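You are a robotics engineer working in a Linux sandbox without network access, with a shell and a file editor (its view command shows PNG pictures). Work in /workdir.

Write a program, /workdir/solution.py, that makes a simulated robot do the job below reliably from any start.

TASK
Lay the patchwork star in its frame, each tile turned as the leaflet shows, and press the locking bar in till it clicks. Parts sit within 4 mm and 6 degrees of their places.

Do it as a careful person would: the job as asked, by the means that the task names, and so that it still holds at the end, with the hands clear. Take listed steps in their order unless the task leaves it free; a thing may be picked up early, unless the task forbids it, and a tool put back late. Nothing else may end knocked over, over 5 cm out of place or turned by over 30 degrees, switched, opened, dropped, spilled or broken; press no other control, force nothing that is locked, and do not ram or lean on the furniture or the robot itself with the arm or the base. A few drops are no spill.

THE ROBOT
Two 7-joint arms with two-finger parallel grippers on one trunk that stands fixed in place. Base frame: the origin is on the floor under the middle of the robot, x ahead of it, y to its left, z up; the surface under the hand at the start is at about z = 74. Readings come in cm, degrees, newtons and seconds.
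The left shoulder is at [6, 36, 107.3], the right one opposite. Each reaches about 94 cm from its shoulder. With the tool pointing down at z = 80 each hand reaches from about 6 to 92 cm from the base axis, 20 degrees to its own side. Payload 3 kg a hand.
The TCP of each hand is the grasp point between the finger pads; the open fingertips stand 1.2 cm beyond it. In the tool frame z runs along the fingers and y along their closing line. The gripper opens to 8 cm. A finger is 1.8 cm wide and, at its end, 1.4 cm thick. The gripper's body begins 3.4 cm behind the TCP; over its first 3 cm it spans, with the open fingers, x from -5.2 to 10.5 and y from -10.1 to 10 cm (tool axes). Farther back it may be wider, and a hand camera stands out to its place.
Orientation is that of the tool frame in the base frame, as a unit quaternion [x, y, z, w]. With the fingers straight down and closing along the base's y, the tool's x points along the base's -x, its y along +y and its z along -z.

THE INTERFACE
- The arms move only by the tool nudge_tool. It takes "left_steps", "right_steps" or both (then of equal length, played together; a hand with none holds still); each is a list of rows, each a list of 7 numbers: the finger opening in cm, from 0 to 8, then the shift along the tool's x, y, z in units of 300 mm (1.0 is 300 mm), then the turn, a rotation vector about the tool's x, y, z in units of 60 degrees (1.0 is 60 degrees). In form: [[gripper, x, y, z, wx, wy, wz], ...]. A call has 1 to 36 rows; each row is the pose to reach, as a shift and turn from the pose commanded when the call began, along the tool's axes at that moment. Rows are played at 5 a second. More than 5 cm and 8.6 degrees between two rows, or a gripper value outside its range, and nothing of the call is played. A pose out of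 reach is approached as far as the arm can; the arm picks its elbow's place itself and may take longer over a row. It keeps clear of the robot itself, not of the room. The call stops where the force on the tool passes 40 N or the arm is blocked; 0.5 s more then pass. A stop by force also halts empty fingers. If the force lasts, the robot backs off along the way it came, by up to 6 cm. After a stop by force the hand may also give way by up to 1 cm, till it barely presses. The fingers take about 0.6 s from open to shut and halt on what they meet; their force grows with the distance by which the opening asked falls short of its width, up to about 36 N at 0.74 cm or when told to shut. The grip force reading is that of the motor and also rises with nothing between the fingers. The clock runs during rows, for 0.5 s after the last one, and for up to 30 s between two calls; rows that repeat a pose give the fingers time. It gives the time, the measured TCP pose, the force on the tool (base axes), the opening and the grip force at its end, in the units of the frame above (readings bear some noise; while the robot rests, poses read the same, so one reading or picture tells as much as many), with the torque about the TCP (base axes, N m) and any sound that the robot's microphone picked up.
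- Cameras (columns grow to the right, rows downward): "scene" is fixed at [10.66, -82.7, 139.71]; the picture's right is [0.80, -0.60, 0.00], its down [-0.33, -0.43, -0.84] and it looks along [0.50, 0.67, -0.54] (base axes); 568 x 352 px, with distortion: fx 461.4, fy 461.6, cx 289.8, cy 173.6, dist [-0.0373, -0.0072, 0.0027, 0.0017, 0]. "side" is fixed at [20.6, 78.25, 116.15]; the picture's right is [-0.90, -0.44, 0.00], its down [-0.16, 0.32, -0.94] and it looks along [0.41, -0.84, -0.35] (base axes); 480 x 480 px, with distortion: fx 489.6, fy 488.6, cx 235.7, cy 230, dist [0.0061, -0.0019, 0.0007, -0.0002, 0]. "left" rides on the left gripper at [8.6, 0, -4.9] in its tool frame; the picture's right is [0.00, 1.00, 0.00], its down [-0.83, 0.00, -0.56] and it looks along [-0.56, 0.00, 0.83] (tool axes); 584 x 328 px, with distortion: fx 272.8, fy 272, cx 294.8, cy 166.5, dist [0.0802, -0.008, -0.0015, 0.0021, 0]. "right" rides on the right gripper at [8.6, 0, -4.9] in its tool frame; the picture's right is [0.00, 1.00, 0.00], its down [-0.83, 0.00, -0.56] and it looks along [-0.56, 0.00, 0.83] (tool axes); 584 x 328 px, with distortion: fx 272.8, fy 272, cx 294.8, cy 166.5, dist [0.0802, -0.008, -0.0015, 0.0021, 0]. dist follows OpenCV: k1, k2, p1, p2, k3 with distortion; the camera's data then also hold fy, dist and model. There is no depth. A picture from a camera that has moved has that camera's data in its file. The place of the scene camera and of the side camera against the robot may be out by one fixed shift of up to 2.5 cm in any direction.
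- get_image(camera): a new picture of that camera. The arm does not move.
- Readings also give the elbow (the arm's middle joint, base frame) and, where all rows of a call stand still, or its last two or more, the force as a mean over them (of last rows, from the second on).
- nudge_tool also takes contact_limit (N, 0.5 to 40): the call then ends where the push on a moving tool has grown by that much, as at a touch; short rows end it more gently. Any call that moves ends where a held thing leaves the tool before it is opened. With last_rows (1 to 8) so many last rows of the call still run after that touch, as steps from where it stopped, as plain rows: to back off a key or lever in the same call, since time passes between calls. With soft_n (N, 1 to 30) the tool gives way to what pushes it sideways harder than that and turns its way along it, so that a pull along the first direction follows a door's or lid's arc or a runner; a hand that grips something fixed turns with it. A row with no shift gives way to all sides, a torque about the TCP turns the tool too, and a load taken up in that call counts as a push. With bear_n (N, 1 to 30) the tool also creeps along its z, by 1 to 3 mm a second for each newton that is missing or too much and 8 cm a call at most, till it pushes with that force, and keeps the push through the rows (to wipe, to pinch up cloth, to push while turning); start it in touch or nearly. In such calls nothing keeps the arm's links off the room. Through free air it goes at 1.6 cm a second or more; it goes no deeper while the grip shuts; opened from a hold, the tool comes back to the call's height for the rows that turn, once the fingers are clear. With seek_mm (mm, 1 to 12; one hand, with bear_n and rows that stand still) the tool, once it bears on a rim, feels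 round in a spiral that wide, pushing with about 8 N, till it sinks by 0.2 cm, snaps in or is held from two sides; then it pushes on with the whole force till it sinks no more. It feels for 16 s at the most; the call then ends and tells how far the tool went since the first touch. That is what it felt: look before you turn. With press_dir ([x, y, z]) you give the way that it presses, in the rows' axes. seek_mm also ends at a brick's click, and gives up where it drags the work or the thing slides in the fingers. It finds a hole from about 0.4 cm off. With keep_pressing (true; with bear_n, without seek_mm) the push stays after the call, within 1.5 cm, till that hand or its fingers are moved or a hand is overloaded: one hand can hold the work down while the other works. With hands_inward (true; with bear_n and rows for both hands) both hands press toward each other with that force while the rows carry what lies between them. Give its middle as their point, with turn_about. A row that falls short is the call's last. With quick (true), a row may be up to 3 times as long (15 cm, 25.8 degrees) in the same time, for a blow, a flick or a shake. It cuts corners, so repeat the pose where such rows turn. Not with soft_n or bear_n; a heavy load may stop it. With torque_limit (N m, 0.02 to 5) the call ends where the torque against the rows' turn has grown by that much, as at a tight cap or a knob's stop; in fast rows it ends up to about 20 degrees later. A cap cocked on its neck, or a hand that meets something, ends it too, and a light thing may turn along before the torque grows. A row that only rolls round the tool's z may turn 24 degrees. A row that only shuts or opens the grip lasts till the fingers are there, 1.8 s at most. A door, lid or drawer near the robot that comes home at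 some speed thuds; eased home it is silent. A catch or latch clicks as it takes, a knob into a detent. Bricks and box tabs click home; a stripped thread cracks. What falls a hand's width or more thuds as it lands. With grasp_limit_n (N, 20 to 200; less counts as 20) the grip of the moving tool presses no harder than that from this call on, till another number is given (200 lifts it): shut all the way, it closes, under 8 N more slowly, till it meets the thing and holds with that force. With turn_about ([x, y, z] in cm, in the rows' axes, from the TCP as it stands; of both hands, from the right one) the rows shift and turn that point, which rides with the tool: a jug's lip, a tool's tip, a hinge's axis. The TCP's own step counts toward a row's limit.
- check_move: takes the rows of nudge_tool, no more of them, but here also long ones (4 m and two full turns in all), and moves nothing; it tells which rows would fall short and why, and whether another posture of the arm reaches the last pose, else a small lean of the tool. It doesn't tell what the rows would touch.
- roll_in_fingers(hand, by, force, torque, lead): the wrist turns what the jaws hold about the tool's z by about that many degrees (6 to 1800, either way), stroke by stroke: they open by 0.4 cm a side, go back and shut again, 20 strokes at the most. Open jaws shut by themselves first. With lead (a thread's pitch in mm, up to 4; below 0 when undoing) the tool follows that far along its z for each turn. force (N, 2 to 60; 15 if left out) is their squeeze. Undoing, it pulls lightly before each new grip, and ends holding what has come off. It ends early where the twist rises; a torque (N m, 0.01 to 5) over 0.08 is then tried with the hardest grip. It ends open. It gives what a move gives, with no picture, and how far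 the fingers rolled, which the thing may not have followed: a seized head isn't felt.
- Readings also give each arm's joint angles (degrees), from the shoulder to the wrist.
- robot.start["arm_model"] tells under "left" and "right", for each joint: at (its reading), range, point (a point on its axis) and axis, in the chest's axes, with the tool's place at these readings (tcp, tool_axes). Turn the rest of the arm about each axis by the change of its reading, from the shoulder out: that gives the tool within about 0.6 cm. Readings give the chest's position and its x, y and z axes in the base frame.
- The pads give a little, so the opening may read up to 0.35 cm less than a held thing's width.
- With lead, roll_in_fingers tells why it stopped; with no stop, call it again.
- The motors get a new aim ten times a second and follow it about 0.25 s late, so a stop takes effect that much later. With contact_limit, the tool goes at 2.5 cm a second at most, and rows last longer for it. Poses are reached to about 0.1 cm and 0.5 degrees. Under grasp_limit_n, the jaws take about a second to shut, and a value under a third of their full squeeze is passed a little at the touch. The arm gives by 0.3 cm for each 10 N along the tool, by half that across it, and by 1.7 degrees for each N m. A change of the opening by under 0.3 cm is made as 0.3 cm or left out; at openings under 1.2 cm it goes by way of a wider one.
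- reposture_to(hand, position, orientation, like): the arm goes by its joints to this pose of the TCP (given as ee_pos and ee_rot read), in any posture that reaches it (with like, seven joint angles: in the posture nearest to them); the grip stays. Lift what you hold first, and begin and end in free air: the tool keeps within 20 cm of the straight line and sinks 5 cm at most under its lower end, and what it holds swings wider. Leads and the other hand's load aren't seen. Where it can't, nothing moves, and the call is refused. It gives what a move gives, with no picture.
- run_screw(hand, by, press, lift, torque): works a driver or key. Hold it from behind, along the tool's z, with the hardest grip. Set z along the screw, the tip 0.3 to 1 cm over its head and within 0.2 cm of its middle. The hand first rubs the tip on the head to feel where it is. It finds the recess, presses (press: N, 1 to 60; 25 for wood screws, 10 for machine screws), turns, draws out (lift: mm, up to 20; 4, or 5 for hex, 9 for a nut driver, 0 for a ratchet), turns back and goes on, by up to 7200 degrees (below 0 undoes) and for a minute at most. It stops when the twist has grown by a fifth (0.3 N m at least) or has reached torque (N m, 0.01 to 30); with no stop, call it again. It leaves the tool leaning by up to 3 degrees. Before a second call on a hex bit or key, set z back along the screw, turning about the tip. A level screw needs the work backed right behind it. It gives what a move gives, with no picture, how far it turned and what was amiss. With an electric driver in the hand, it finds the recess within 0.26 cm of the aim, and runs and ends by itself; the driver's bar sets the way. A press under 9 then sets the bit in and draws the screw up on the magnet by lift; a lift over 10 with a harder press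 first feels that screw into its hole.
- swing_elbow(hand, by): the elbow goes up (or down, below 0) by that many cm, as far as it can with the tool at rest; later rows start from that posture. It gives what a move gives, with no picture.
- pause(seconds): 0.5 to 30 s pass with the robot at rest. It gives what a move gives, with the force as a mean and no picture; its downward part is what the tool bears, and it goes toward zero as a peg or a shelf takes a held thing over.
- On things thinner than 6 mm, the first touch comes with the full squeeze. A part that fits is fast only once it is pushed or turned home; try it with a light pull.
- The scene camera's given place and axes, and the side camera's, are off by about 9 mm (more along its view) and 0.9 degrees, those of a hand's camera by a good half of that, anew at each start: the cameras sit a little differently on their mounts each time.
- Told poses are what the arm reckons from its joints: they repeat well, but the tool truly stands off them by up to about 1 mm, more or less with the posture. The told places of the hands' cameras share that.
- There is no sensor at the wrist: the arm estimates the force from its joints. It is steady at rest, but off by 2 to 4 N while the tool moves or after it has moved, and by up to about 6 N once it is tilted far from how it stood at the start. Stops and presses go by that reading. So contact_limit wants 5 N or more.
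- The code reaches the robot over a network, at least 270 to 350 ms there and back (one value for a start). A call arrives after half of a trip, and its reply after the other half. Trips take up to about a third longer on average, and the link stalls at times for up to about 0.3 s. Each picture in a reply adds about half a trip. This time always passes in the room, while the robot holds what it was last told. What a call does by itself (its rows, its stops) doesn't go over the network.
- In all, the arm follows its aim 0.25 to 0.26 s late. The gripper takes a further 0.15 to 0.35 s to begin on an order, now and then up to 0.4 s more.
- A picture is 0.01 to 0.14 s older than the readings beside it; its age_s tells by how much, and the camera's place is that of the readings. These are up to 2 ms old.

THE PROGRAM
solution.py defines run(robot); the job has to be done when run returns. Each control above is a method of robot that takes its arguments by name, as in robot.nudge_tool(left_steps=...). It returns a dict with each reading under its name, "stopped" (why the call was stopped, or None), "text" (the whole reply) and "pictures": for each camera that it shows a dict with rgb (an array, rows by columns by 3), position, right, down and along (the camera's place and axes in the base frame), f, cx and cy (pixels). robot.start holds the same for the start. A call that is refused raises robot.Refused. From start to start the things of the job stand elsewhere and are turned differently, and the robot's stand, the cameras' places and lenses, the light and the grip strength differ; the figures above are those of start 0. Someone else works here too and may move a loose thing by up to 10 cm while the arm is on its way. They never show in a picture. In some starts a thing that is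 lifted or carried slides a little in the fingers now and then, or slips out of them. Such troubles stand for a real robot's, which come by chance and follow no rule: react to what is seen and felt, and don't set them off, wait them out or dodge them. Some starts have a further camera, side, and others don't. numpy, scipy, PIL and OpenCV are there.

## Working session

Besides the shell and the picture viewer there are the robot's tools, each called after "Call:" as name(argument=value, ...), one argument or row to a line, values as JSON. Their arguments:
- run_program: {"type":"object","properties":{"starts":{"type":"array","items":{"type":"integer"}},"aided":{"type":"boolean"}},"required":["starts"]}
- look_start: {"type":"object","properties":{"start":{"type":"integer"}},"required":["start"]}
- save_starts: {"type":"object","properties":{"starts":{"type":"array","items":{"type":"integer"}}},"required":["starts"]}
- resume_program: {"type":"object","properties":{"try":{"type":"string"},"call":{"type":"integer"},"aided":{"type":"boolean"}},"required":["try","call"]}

Start 0 reads:
clock: 0.0
left_ee_pos: [50.24, 28.44, 105.28]
left_ee_rot: [0.0, 1.0, 0.0, 0.0]
left_ft_force: [0.0, 0.0, 0.0]
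left_torque: [0.0, 0.0, 0.0]
left_finger_gap: 8.02
left_finger_force: 0.0
left_joint angles: [3.6, -15.8, 5.8, 138.7, 1.9, 57.0, 8.2]
left_elbow: [5.2, 35.21, 139.91]
right_ee_pos: [54.93, -17.96, 102.53]
right_ee_rot: [0.001, 1.0, 0.0, 0.0]
right_ft_force: [0.0, 0.0, 0.0]
right_torque: [0.0, 0.0, 0.0]
right_finger_gap: 8.02
right_finger_force: 0.0
right_joint angles: [15.6, -1.5, 4.6, 127.5, 0.2, 54.0, 20.2]
right_elbow: [12.89, -33.41, 139.1]
chest position: [-0.02, -0.01, 107.29]
chest axes: [[1.0, -0.0002, 0.0], [0.0002, 1.0, 0.0], [0.0, 0.0, 1.0]]
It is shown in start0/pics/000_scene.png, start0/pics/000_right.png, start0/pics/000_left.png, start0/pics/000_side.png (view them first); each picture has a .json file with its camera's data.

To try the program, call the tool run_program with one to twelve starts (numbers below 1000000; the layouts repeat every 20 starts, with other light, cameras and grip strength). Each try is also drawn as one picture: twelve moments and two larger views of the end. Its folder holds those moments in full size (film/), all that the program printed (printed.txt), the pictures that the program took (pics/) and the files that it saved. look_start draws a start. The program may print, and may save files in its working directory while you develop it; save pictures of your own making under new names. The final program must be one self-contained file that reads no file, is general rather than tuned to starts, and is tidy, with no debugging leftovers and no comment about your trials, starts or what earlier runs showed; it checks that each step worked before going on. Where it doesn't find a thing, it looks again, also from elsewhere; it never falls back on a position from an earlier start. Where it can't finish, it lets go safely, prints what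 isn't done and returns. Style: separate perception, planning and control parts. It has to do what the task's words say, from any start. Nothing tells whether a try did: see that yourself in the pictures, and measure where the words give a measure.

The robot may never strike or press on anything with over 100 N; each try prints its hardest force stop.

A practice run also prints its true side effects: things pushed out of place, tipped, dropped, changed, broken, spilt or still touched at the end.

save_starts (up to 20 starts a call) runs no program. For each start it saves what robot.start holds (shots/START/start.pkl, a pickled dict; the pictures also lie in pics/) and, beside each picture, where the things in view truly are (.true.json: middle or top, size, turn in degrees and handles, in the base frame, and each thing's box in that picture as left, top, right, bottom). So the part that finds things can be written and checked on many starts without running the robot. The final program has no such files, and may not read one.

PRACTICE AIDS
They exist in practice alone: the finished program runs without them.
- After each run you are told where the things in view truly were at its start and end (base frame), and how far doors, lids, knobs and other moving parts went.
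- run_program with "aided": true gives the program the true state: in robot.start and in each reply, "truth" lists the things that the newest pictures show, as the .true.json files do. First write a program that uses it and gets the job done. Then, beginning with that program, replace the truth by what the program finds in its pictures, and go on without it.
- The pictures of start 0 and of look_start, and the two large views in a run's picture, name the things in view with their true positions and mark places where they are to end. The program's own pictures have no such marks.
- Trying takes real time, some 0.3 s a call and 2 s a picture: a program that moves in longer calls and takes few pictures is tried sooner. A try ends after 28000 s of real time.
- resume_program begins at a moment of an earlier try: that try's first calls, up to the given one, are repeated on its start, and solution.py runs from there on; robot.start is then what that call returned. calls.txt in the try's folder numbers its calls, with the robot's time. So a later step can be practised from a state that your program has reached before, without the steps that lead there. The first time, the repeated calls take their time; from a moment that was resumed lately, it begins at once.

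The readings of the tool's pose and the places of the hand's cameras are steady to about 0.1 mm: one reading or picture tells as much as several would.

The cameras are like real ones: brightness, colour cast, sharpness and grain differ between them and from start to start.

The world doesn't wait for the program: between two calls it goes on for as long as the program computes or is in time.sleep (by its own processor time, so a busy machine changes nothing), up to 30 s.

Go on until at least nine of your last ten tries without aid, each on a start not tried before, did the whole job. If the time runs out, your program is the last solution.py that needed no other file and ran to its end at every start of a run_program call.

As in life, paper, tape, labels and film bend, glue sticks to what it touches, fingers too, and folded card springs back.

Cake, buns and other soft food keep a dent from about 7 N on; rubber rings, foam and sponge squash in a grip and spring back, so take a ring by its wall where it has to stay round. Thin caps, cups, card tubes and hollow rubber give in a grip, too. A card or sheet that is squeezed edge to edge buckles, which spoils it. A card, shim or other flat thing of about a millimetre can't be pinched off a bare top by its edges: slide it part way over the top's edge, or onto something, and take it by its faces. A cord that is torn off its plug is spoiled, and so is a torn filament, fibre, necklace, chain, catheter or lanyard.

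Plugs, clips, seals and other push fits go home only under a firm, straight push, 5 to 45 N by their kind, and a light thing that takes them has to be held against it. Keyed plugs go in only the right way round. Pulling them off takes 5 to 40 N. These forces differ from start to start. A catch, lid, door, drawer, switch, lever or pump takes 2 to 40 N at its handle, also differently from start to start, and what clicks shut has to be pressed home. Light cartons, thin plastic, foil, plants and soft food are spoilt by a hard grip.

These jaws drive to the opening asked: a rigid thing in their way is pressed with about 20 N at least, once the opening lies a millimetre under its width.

```bash
cd /workdir; ls -laR . | head -50; cat start0/pics/*.json; nproc; free -g; python3 -c "import cv2, scipy, numpy; print(cv2.__version__, scipy.__version__, numpy.__version__)"; pip list 2>/dev/null
```

```text
.:
total 16
drwxr-xr-x  4 agent agent 4096 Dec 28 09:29 .
drwxr-xr-x 22 root  root  4096 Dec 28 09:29 ..
drwxr-xr-x  2 agent agent 4096 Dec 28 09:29 pics
drwxr-xr-x  3 agent agent 4096 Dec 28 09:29 start0

./pics:
total 8
drwxr-xr-x 2 agent agent 4096 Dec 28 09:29 .
drwxr-xr-x 4 agent agent 4096 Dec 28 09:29 ..

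./start0:
total 12
drwxr-xr-x 3 agent agent 4096 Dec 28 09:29 .
drwxr-xr-x 4 agent agent 4096 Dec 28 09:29 ..
drwxr-xr-x 2 agent agent 4096 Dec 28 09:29 pics

./start0/pics:
total 1216
drwxr-xr-x 2 agent agent   4096 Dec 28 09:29 .
drwxr-xr-x 3 agent agent   4096 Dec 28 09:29 ..
-rw-r--r-- 1 agent agent    271 Jan  1  1970 000_left.json
-rw-r--r-- 1 agent agent 229588 Jan  1  1970 000_left.png
-rw-r--r-- 1 agent agent    272 Jan  1  1970 000_right.json
-rw-r--r-- 1 agent agent 302013 Jan  1  1970 000_right.png
-rw-r--r-- 1 agent agent    273 Jan  1  1970 000_scene.json
-rw-r--r-- 1 agent agent 302508 Jan  1  1970 000_scene.png
-rw-r--r-- 1 agent agent    275 Jan  1  1970 000_side.json
-rw-r--r-- 1 agent agent 379165 Jan  1  1970 000_side.png
{"position": [41.71, 28.43, 110.23], "right": [0.0005, 1.0, 0.0011], "down": [0.8266, -0.0011, 0.5628], "along": [0.5628, 0.0007, -0.8266], "f": 272.8, "cx": 294.8, "cy": 166.5, "fy": 272.0, "dist": [0.0802, -0.008, -0.0015, 0.0021, 0], "model": "radial", "age_s": 0.044}{"position": [46.22, -17.82, 107.4], "right": [0.0011, 1.0, 0.0006], "down": [0.8267, -0.0012, 0.5626], "along": [0.5626, -0.0002, -0.8267], "f": 272.8, "cx": 294.8, "cy": 166.5, "fy": 272.0, "dist": [0.0802, -0.008, -0.0015, 0.0021, 0], "model": "radial", "age_s": 0.036}{"position": [10.66, -82.7, 139.71], "right": [0.8005, -0.5993, 0.0], "down": [-0.3257, -0.435, -0.8394], "along": [0.5031, 0.672, -0.5434], "f": 461.4, "cx": 289.8, "cy": 173.6, "fy": 461.6, "dist": [-0.0373, -0.0072, 0.0027, 0.0017, 0], "model": "radial", "age_s": 0.066}{"position": [20.6, 78.25, 116.15], "right": [-0.8966, -0.4428, 0.0], "down": [-0.1558, 0.3154, -0.9361], "along": [0.4145, -0.8393, -0.3518], "f": 489.6, "cx": 235.7, "cy": 230.0, "fy": 488.6, "dist": [0.0061, -0.0019, 0.0007, -0.0002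, 0], "model": "radial", "age_s": 0.099}2
               total        used        free      shared  buff/cache   available
Mem:               3           0           3           0           0           3
Swap:              0           0           0
4.12.0 1.16.1 2.3.5
```

View /workdir/start0/pics/000_scene.png

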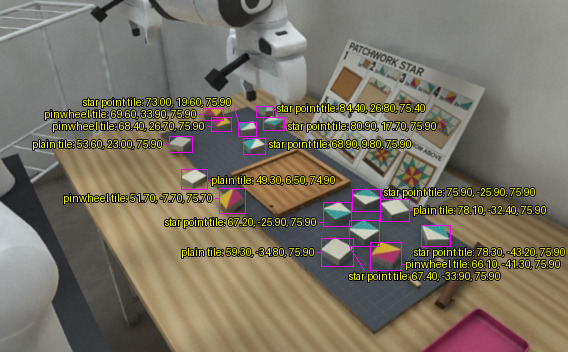

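View /workdir/start0/pics/000_right.png

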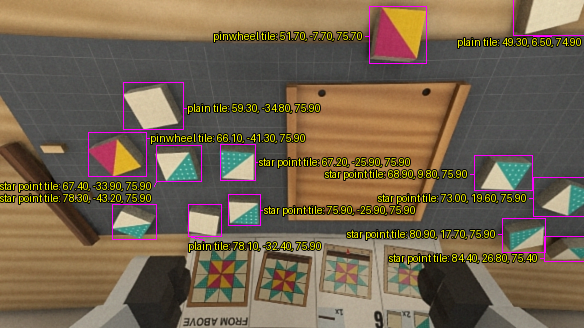

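View /workdir/start0/pics/000_left.png

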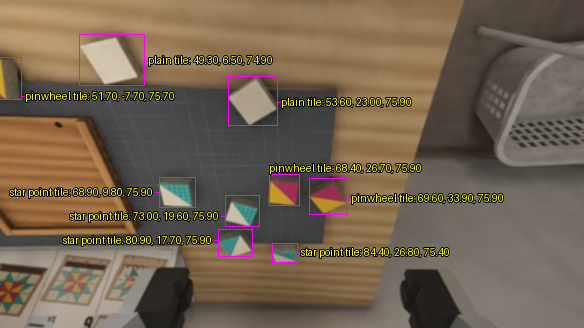

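View /workdir/start0/pics/000_side.png

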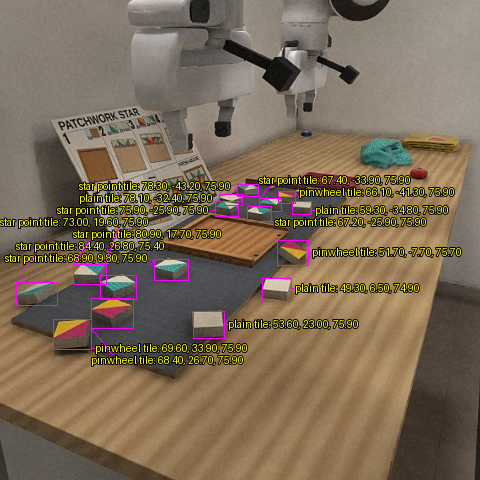

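Call:
save_starts(
  starts=[0,1,2,3,4,5,6,7,8,9,10,11,12,13,14,15,16,17,18,19],
)

```text
shots/0: start.pkl, pics/000_scene.true.json, pics/000_right.true.json, pics/000_left.true.json, pics/000_side.true.json
shots/1: start.pkl, pics/000_scene.true.json, pics/000_right.true.json, pics/000_left.true.json, pics/000_side.true.json
shots/2: start.pkl, pics/000_scene.true.json, pics/000_right.true.json, pics/000_left.true.json, pics/000_side.true.json
shots/3: start.pkl, pics/000_scene.true.json, pics/000_right.true.json, pics/000_left.true.json, pics/000_side.true.json
shots/4: start.pkl, pics/000_scene.true.json, pics/000_right.true.json, pics/000_left.true.json, pics/000_side.true.json
shots/5: start.pkl, pics/000_scene.true.json, pics/000_right.true.json, pics/000_left.true.json, pics/000_side.true.json
shots/6: start.pkl, pics/000_scene.true.json, pics/000_right.true.json, pics/000_left.true.json, pics/000_side.true.json
shots/7: start.pkl, pics/000_scene.true.json, pics/000_right.true.json, pics/000_left.true.json, pics/000_side.true.json
shots/8: start.pkl, pics/000_scene.true.json, pics/000_right.true.json, pics/000_left.true.json, pics/000_side.true.json
shots/9: start.pkl, pics/000_scene.true.json, pics/000_right.true.json, pics/000_left.true.json, pics/000_side.true.json
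shots/10: start.pkl, pics/000_scene.true.json, pics/000_right.true.json, pics/000_left.true.json, pics/000_side.true.json
shots/11: start.pkl, pics/000_scene.true.json, pics/000_right.true.json, pics/000_left.true.json, pics/000_side.true.json
shots/12: start.pkl, pics/000_scene.true.json, pics/000_right.true.json, pics/000_left.true.json, pics/000_side.true.json
shots/13: start.pkl, pics/000_scene.true.json, pics/000_right.true.json, pics/000_left.true.json, pics/000_side.true.json
shots/14: start.pkl, pics/000_scene.true.json, pics/000_right.true.json, pics/000_left.true.json, pics/000_side.true.json
shots/15: start.pkl, pics/000_scene.true.json, pics/000_right.true.json, pics/000_left.true.json, pics/000_side.true.json
shots/16: start.pkl, pics/000_scene.true.json, pics/000_right.true.json, pics/000_left.true.json, pics/000_side.true.json
shots/17: start.pkl, pics/000_scene.true.json, pics/000_right.true.json, pics/000_left.true.json, pics/000_side.true.json
shots/18: start.pkl, pics/000_scene.true.json, pics/000_right.true.json, pics/000_left.true.json, pics/000_side.true.json
shots/19: start.pkl, pics/000_scene.true.json, pics/000_right.true.json, pics/000_left.true.json, pics/000_side.true.json
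```

```bash
cd /workdir; ls -R shots/0 shots/1; cat shots/0/pics/000_scene.true.json; echo; python3 -c "
import pickle
d=pickle.load(open('shots/0/start.pkl','rb'))
for k,v in d.items():
    if k=='pictures':
        for c,p in v.items(): print(c,{a:(b if a!='rgb' else b.shape) for a,b in p.items()})
    else: print(k,v)
"
```

```text
shots/0:
pics
start.pkl

shots/0/pics:
000_left.json
000_left.png
000_left.true.json
000_right.json
000_right.png
000_right.true.json
000_scene.json
000_scene.png
000_scene.true.json
000_side.json
000_side.png
000_side.true.json

shots/1:
pics
start.pkl

shots/1/pics:
000_left.json
000_left.png
000_left.true.json
000_right.json
000_right.png
000_right.true.json
000_scene.json
000_scene.png
000_scene.true.json
000_side.json
000_side.png
000_side.true.json
{"time_s": 0.0, "things": [{"name": "plain tile", "centre": [49.3, 6.5, 74.9], "size": [4.4, 4.4, 1.8], "yaw": 13.0, "tilt": 0, "foot_top_z": [74.0, 75.8], "box": [181, 169, 207, 189]}, {"name": "star point tile", "centre": [68.9, 9.8, 75.9], "size": [4.4, 4.4, 1.8], "yaw": 87.0, "tilt": 0, "foot_top_z": [75.0, 76.8], "box": [243, 138, 265, 154]}, {"name": "star point tile", "centre": [78.3, -43.2, 75.9], "size": [4.4, 4.4, 1.8], "yaw": -36.0, "tilt": 0, "foot_top_z": [75.0, 76.8], "box": [421, 225, 450, 246]}, {"name": "plain tile", "centre": [53.6, 23.0, 75.9], "size": [4.4, 4.4, 1.8], "yaw": 122.0, "tilt": 0, "foot_top_z": [75.0, 76.8], "box": [169, 136, 192, 152]}, {"name": "star point tile", "centre": [84.4, 26.8, 75.4], "size": [4.4, 4.4, 1.8], "yaw": 94.0, "tilt": 15, "foot_top_z": [74.0, 76.8], "box": [256, 106, 273, 117]}, {"name": "pinwheel tile", "centre": [51.7, -7.7, 75.7], "size": [4.4, 4.4, 1.8], "yaw": -95.0, "tilt": 23, "foot_top_z": [74.0, 77.5], "box": [219, 188, 245, 213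]}, {"name": "pinwheel tile", "centre": [69.6, 33.9, 75.9], "size": [4.4, 4.4, 1.8], "yaw": 125.0, "tilt": 0, "foot_top_z": [75.0, 76.8], "box": [203, 108, 223, 120]}, {"name": "star point tile", "centre": [75.9, -25.9, 75.9], "size": [4.4, 4.4, 1.8], "yaw": -4.0, "tilt": 0, "foot_top_z": [75.0, 76.8], "box": [352, 189, 380, 211]}, {"name": "star point tile", "centre": [80.9, 17.7, 75.9], "size": [4.4, 4.4, 1.8], "yaw": -157.0, "tilt": 0, "foot_top_z": [75.0, 76.8], "box": [263, 117, 284, 130]}, {"name": "pinwheel tile", "centre": [68.4, 26.7, 75.9], "size": [4.4, 4.4, 1.8], "yaw": 84.0, "tilt": 0, "foot_top_z": [75.0, 76.8], "box": [211, 117, 231, 131]}, {"name": "pinwheel tile", "centre": [66.1, -41.3, 75.9], "size": [4.4, 4.4, 1.8], "yaw": -159.0, "tilt": 0, "foot_top_z": [75.0, 76.8], "box": [370, 242, 401, 270]}, {"name": "star point tile", "centre": [67.2, -25.9, 75.9], "size": [4.4, 4.4, 1.8], "yaw": 175.0, "tilt": 0, "foot_top_z": [75.0, 76.8], "box": [323, 202, 351, 226]}, {"name": "plain tile", "centre": [78.1, -32.4, 75.9], "size": [4.4, 4.4, 1.8], "yaw": 75.0, "tilt": 0, "foot_top_z": [75.0, 76.8], "box": [380, 199, 409, 221]}, {"name": "star point tile", "centre": [73.0, 19.6, 75.9], "size": [4.4, 4.4, 1.8], "yaw": 69.0, "tilt": 0, "foot_top_z": [75.0, 76.8], "box": [238, 122, 256, 136]}, {"name": "star point tile", "centre": [67.4, -33.9, 75.9], "size": [4.4, 4.4, 1.8], "yaw": 3.0, "tilt": 0, "foot_top_z": [75.0, 76.8], "box": [349, 220, 379, 246]}, {"name": "plain tile", "centre": [59.3, -34.8, 75.9], "size": [4.4, 4.4, 1.8], "yaw": -168.0, "tilt": 0, "foot_top_z": [75.0, 76.8], "box": [321, 238, 353, 266]}]}
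stopped None
text clock: 0.0
left_ee_pos: [50.24, 28.44, 105.28]
left_ee_rot: [0.0, 1.0, 0.0, 0.0]
left_ft_force: [0.0, 0.0, 0.0]
left_torque: [0.0, 0.0, 0.0]
left_finger_gap: 8.02
left_finger_force: 0.0
left_joint angles: [3.6, -15.8, 5.8, 138.7, 1.9, 57.0, 8.2]
left_elbow: [5.2, 35.21, 139.91]
right_ee_pos: [54.93, -17.96, 102.53]
right_ee_rot: [0.001, 1.0, 0.0, 0.0]
right_ft_force: [0.0, 0.0, 0.0]
right_torque: [0.0, 0.0, 0.0]
right_finger_gap: 8.02
right_finger_force: 0.0
right_joint angles: [15.6, -1.5, 4.6, 127.5, 0.2, 54.0, 20.2]
right_elbow: [12.89, -33.41, 139.1]
chest position: [-0.02, -0.01, 107.29]
chest axes: [[1.0, -0.0002, 0.0], [0.0002, 1.0, 0.0], [0.0, 0.0, 1.0]]
clock 0.0
left_ee_pos [50.24, 28.44, 105.28]
left_ee_rot [0.0, 1.0, 0.0, 0.0]
left_ft_force [0.0, 0.0, 0.0]
left_torque [0.0, 0.0, 0.0]
left_finger_gap 8.02
left_finger_force 0.0
left_joint angles [3.6, -15.8, 5.8, 138.7, 1.9, 57.0, 8.2]
left_elbow [5.2, 35.21, 139.91]
right_ee_pos [54.93, -17.96, 102.53]
right_ee_rot [0.001, 1.0, 0.0, 0.0]
right_ft_force [0.0, 0.0, 0.0]
right_torque [0.0, 0.0, 0.0]
right_finger_gap 8.02
right_finger_force 0.0
right_joint angles [15.6, -1.5, 4.6, 127.5, 0.2, 54.0, 20.2]
right_elbow [12.89, -33.41, 139.1]
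chest position [-0.02, -0.01, 107.29]
chest axes [[1.0, -0.0002, 0.0], [0.0002, 1.0, 0.0], [0.0, 0.0, 1.0]]
scene {'position': array([ 10.66, -82.7 , 139.71]), 'right': array([ 0.8005, -0.5993,  0.    ]), 'down': array([-0.3257, -0.435 , -0.8394]), 'along': array([ 0.5031,  0.672 , -0.5434]), 'f': 461.4, 'cx': 289.8, 'cy': 173.6, 'fy': 461.6, 'dist': array([-0.0373, -0.0072,  0.0027,  0.0017,  0.    ]), 'model': 'radial', 'age_s': 0.066, 'rgb': (352, 568, 3)}
right {'position': array([ 46.22, -17.82, 107.4 ]), 'right': array([1.1e-03, 1.0e+00, 6.0e-04]), 'down': array([ 0.8267, -0.0012,  0.5626]), 'along': array([ 5.626e-01, -2.000e-04, -8.267e-01]), 'f': 272.8, 'cx': 294.8, 'cy': 166.5, 'fy': 272.0, 'dist': array([ 0.0802, -0.008 , -0.0015,  0.0021,  0.    ]), 'model': 'radial', 'age_s': 0.036, 'rgb': (328, 584, 3)}
left {'position': array([ 41.71,  28.43, 110.23]), 'right': array([5.0e-04, 1.0e+00, 1.1e-03]), 'down': array([ 0.8266, -0.0011,  0.5628]), 'along': array([ 5.628e-01,  7.000e-04, -8.266e-01]), 'f': 272.8, 'cx': 294.8, 'cy': 166.5, 'fy': 272.0, 'dist': array([ 0.0802, -0.008 , -0.0015,  0.0021,  0.    ]), 'model': 'radial', 'age_s': 0.044, 'rgb': (328, 584, 3)}
side {'position': array([ 20.6 ,  78.25, 116.15]), 'right': array([-0.8966, -0.4428,  0.    ]), 'down': array([-0.1558,  0.3154, -0.9361]), 'along': array([ 0.4145, -0.8393, -0.3518]), 'f': 489.6, 'cx': 235.7, 'cy': 230.0, 'fy': 488.6, 'dist': array([ 0.0061, -0.0019,  0.0007, -0.0002,  0.    ]), 'model': 'radial', 'age_s': 0.099, 'rgb': (480, 480, 3)}
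arm_model {'left': {'at': [3.63, -15.84, 5.85, 138.74, 1.87, 57.01, 8.2], 'range': [[-164.0, 164.0], [-99.0, 99.0], [-164.0, 164.0], [6.0, 174.0], [-164.0, 164.0], [-33.0, 179.0], [-209.0, 119.0]], 'point': [[6.0, 36.0, 0.0], [6.0, 36.0, 0.0], [-2.61, 36.55, 30.4], [5.22, 35.21, 32.64], [41.5, 29.69, 18.67], [41.5, 29.69, 18.67], [50.22, 28.43, 7.97]], 'axis': [[0.0, 0.0, -1.0], [0.0632, 0.998, 0.0], [0.2725, -0.0173, -0.962], [0.1608, 0.9866, 0.0278], [-0.8304, 0.12, 0.5441], [0.1433, 0.9897, 0.0005], [-0.0006, -0.0004, 1.0]], 'slides': [False, False, False, False, False, False, False], 'tcp': [50.23, 28.44, -2.03], 'tool_axes': [[-1.0, 0.0006, -0.0006], [0.0006, 1.0, 0.0004], [0.0006, 0.0004, -1.0]]}, 'right': {'at': [15.61, -1.51, 4.64, 127.47, 0.15, 54.03, 20.19], 'range': [[-164.0, 164.0], [-99.0, 99.0], [-164.0, 164.0], [6.0, 174.0], [-164.0, 164.0], [-33.0, 179.0], [-209.0, 119.0]], 'point': [[6.0, -36.0, 0.0], [6.0, -36.0, 0.0], [5.2, -36.22, 31.59], [12.94, -33.37, 31.81], [46.66, -20.97, 15.93], [46.66, -20.97, 15.93], [54.92, -17.94, 5.23]], 'axis': [[0.0, 0.0, 1.0], [-0.269, 0.9631, 0.0], [-0.0253, -0.0071, 0.9997], [-0.346, 0.9382, -0.0021], [0.7598, 0.2789, -0.5873], [-0.3445, 0.9388, 0.0], [0.0002, 0.0001, -1.0]], 'slides': [False, False, False, False, False, False, False], 'tcp': [54.92, -17.94, -4.77], 'tool_axes': [[-1.0, 0.0007, -0.0002], [0.0007, 1.0, 0.0001], [0.0002, 0.0001, -1.0]]}}
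```

```bash
cd /workdir; mkdir -p dev view; cat > dev/mont.py <<'E'
import pickle,sys,numpy as np,cv2
def load(s): return pickle.load(open(f'/workdir/shots/{s}/start.pkl','rb'))
if __name__=='__main__':
    d=load(0)
    for c,p in d['pictures'].items():
        cv2.imwrite(f'view/s0_{c}.png',cv2.resize(p['rgb'][:,:,::-1],None,fx=2.5,fy=2.5,interpolation=cv2.INTER_CUBIC))
    for g in range(0,20,6):
        ims=[]
        for s in range(g,min(g+6,20)):
            im=load(s)['pictures']['scene']['rgb'][:,:,::-1].copy()
            im=cv2.resize(im,(568,352))
            cv2.putText(im,str(s),(5,20),0,0.7,(0,0,255),2)
            ims.append(im)
        while len(ims)<6: ims.append(ims[0]*0)
        cv2.imwrite(f'view/m{g}.png',cv2.resize(np.vstack([np.hstack(ims[i:i+2]) for i in (0,2,4)]),None,fx=1.3,fy=1.3,interpolation=cv2.INTER_CUBIC))
E
python3 dev/mont.py; python3 -c "
import sys; sys.path.insert(0,'dev')
from mont import *
for s in range(20):
    d=load(s); print(s,d['left_ee_pos'],d['right_ee_pos'],d['chest position'],{c:(p['rgb'].shape[:2],p['f']) for c,p in d['pictures'].items()})
"
```

```text
0 [50.24, 28.44, 105.28] [54.93, -17.96, 102.53] [-0.02, -0.01, 107.29] {'scene': ((352, 568), 461.4), 'right': ((328, 584), 272.8), 'left': ((328, 584), 272.8), 'side': ((480, 480), 489.6)}
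1 [57.0, 26.71, 107.46] [59.85, -18.1, 99.91] [0.0, -0.02, 107.31] {'scene': ((352, 568), 461.4), 'right': ((328, 584), 272.8), 'left': ((328, 584), 272.8), 'side': ((480, 480), 667.4)}
2 [58.39, 19.96, 102.44] [54.62, -25.95, 104.85] [0.01, -0.0, 107.29] {'scene': ((352, 568), 349.7), 'right': ((328, 584), 272.8), 'left': ((328, 584), 272.8), 'side': ((480, 480), 411.8)}
3 [33.17, 68.02, 102.05] [55.39, -20.71, 108.63] [-0.0, 0.01, 107.29] {'scene': ((352, 568), 446.2), 'right': ((328, 584), 272.8), 'left': ((328, 584), 272.8), 'side': ((480, 480), 641.3)}
4 [47.15, 28.33, 100.39] [54.04, -10.23, 103.57] [-0.02, -0.02, 107.31] {'scene': ((352, 568), 373.8), 'right': ((328, 584), 272.8), 'left': ((328, 584), 272.8), 'side': ((480, 480), 667.4)}
5 [53.39, 43.04, 109.21] [52.02, -11.11, 101.5] [0.0, -0.0, 107.28] {'scene': ((352, 568), 461.4), 'right': ((328, 584), 272.8), 'left': ((328, 584), 272.8), 'side': ((480, 480), 667.4)}
6 [57.63, 19.55, 98.69] [59.99, -30.14, 99.38] [-0.01, 0.01, 107.32] {'scene': ((352, 568), 461.4), 'right': ((328, 584), 272.8), 'left': ((328, 584), 272.8), 'side': ((480, 480), 471.0)}
7 [57.14, 36.26, 99.15] [60.18, -15.08, 108.65] [-0.01, -0.01, 107.29] {'scene': ((352, 568), 381.8), 'right': ((328, 584), 272.8), 'left': ((328, 584), 272.8), 'side': ((480, 480), 635.2)}
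8 [57.31, 29.76, 106.63] [63.91, -25.53, 108.56] [-0.0, 0.01, 107.3] {'scene': ((352, 568), 461.4), 'right': ((328, 584), 272.8), 'left': ((328, 584), 272.8), 'side': ((480, 480), 561.3)}
9 [53.12, 19.66, 106.38] [55.29, -28.9, 103.57] [0.0, -0.01, 107.28] {'scene': ((352, 568), 342.2), 'right': ((328, 584), 272.8), 'left': ((328, 584), 272.8), 'side': ((480, 480), 440.1)}
10 [61.98, 25.05, 101.9] [50.64, -12.78, 101.79] [-0.01, -0.01, 107.3] {'scene': ((352, 568), 461.4), 'right': ((328, 584), 272.8), 'left': ((328, 584), 272.8), 'side': ((480, 480), 667.4)}
11 [58.02, 36.28, 105.63] [59.41, -11.86, 98.76] [0.01, 0.01, 107.32] {'scene': ((352, 568), 377.9), 'right': ((328, 584), 272.8), 'left': ((328, 584), 272.8), 'side': ((480, 480), 547.4)}
12 [48.73, 18.01, 103.5] [46.85, -21.25, 108.1] [-0.01, -0.01, 107.3] {'scene': ((352, 568), 351.0), 'right': ((328, 584), 272.8), 'left': ((328, 584), 272.8), 'side': ((480, 480), 451.9)}
13 [51.58, 28.81, 99.31] [59.69, -20.94, 100.69] [-0.0, -0.01, 107.29] {'scene': ((352, 568), 461.4), 'right': ((328, 584), 272.8), 'left': ((328, 584), 272.8), 'side': ((480, 480), 589.3)}
14 [47.13, 25.44, 102.25] [53.3, -15.15, 105.57] [0.0, -0.01, 107.3] {'scene': ((352, 568), 461.4), 'right': ((328, 584), 272.8), 'left': ((328, 584), 272.8), 'side': ((480, 480), 463.4)}
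15 [64.99, 21.09, 101.22] [47.24, -31.19, 106.7] [-0.01, 0.01, 107.32] {'scene': ((352, 568), 461.4), 'right': ((328, 584), 272.8), 'left': ((328, 584), 272.8), 'side': ((480, 480), 458.5)}
16 [55.25, 36.69, 103.15] [50.29, -13.25, 104.27] [0.01, 0.01, 107.3] {'scene': ((352, 568), 329.0), 'right': ((328, 584), 272.8), 'left': ((328, 584), 272.8), 'side': ((480, 480), 442.2)}
17 [47.71, 22.92, 99.58] [58.51, -27.6, 107.06] [-0.0, -0.01, 107.3] {'scene': ((352, 568), 461.4), 'right': ((328, 584), 272.8), 'left': ((328, 584), 272.8), 'side': ((480, 480), 440.8)}
18 [46.2, 35.71, 106.22] [68.11, -14.91, 105.72] [-0.01, -0.01, 107.33] {'scene': ((352, 568), 363.5), 'right': ((328, 584), 272.8), 'left': ((328, 584), 272.8), 'side': ((480, 480), 527.6)}
19 [54.18, 31.32, 103.2] [61.68, -14.53, 109.05] [0.01, -0.0, 107.29] {'scene': ((352, 568), 417.6), 'right': ((328, 584), 272.8), 'left': ((328, 584), 272.8), 'side': ((480, 480), 603.2)}
```

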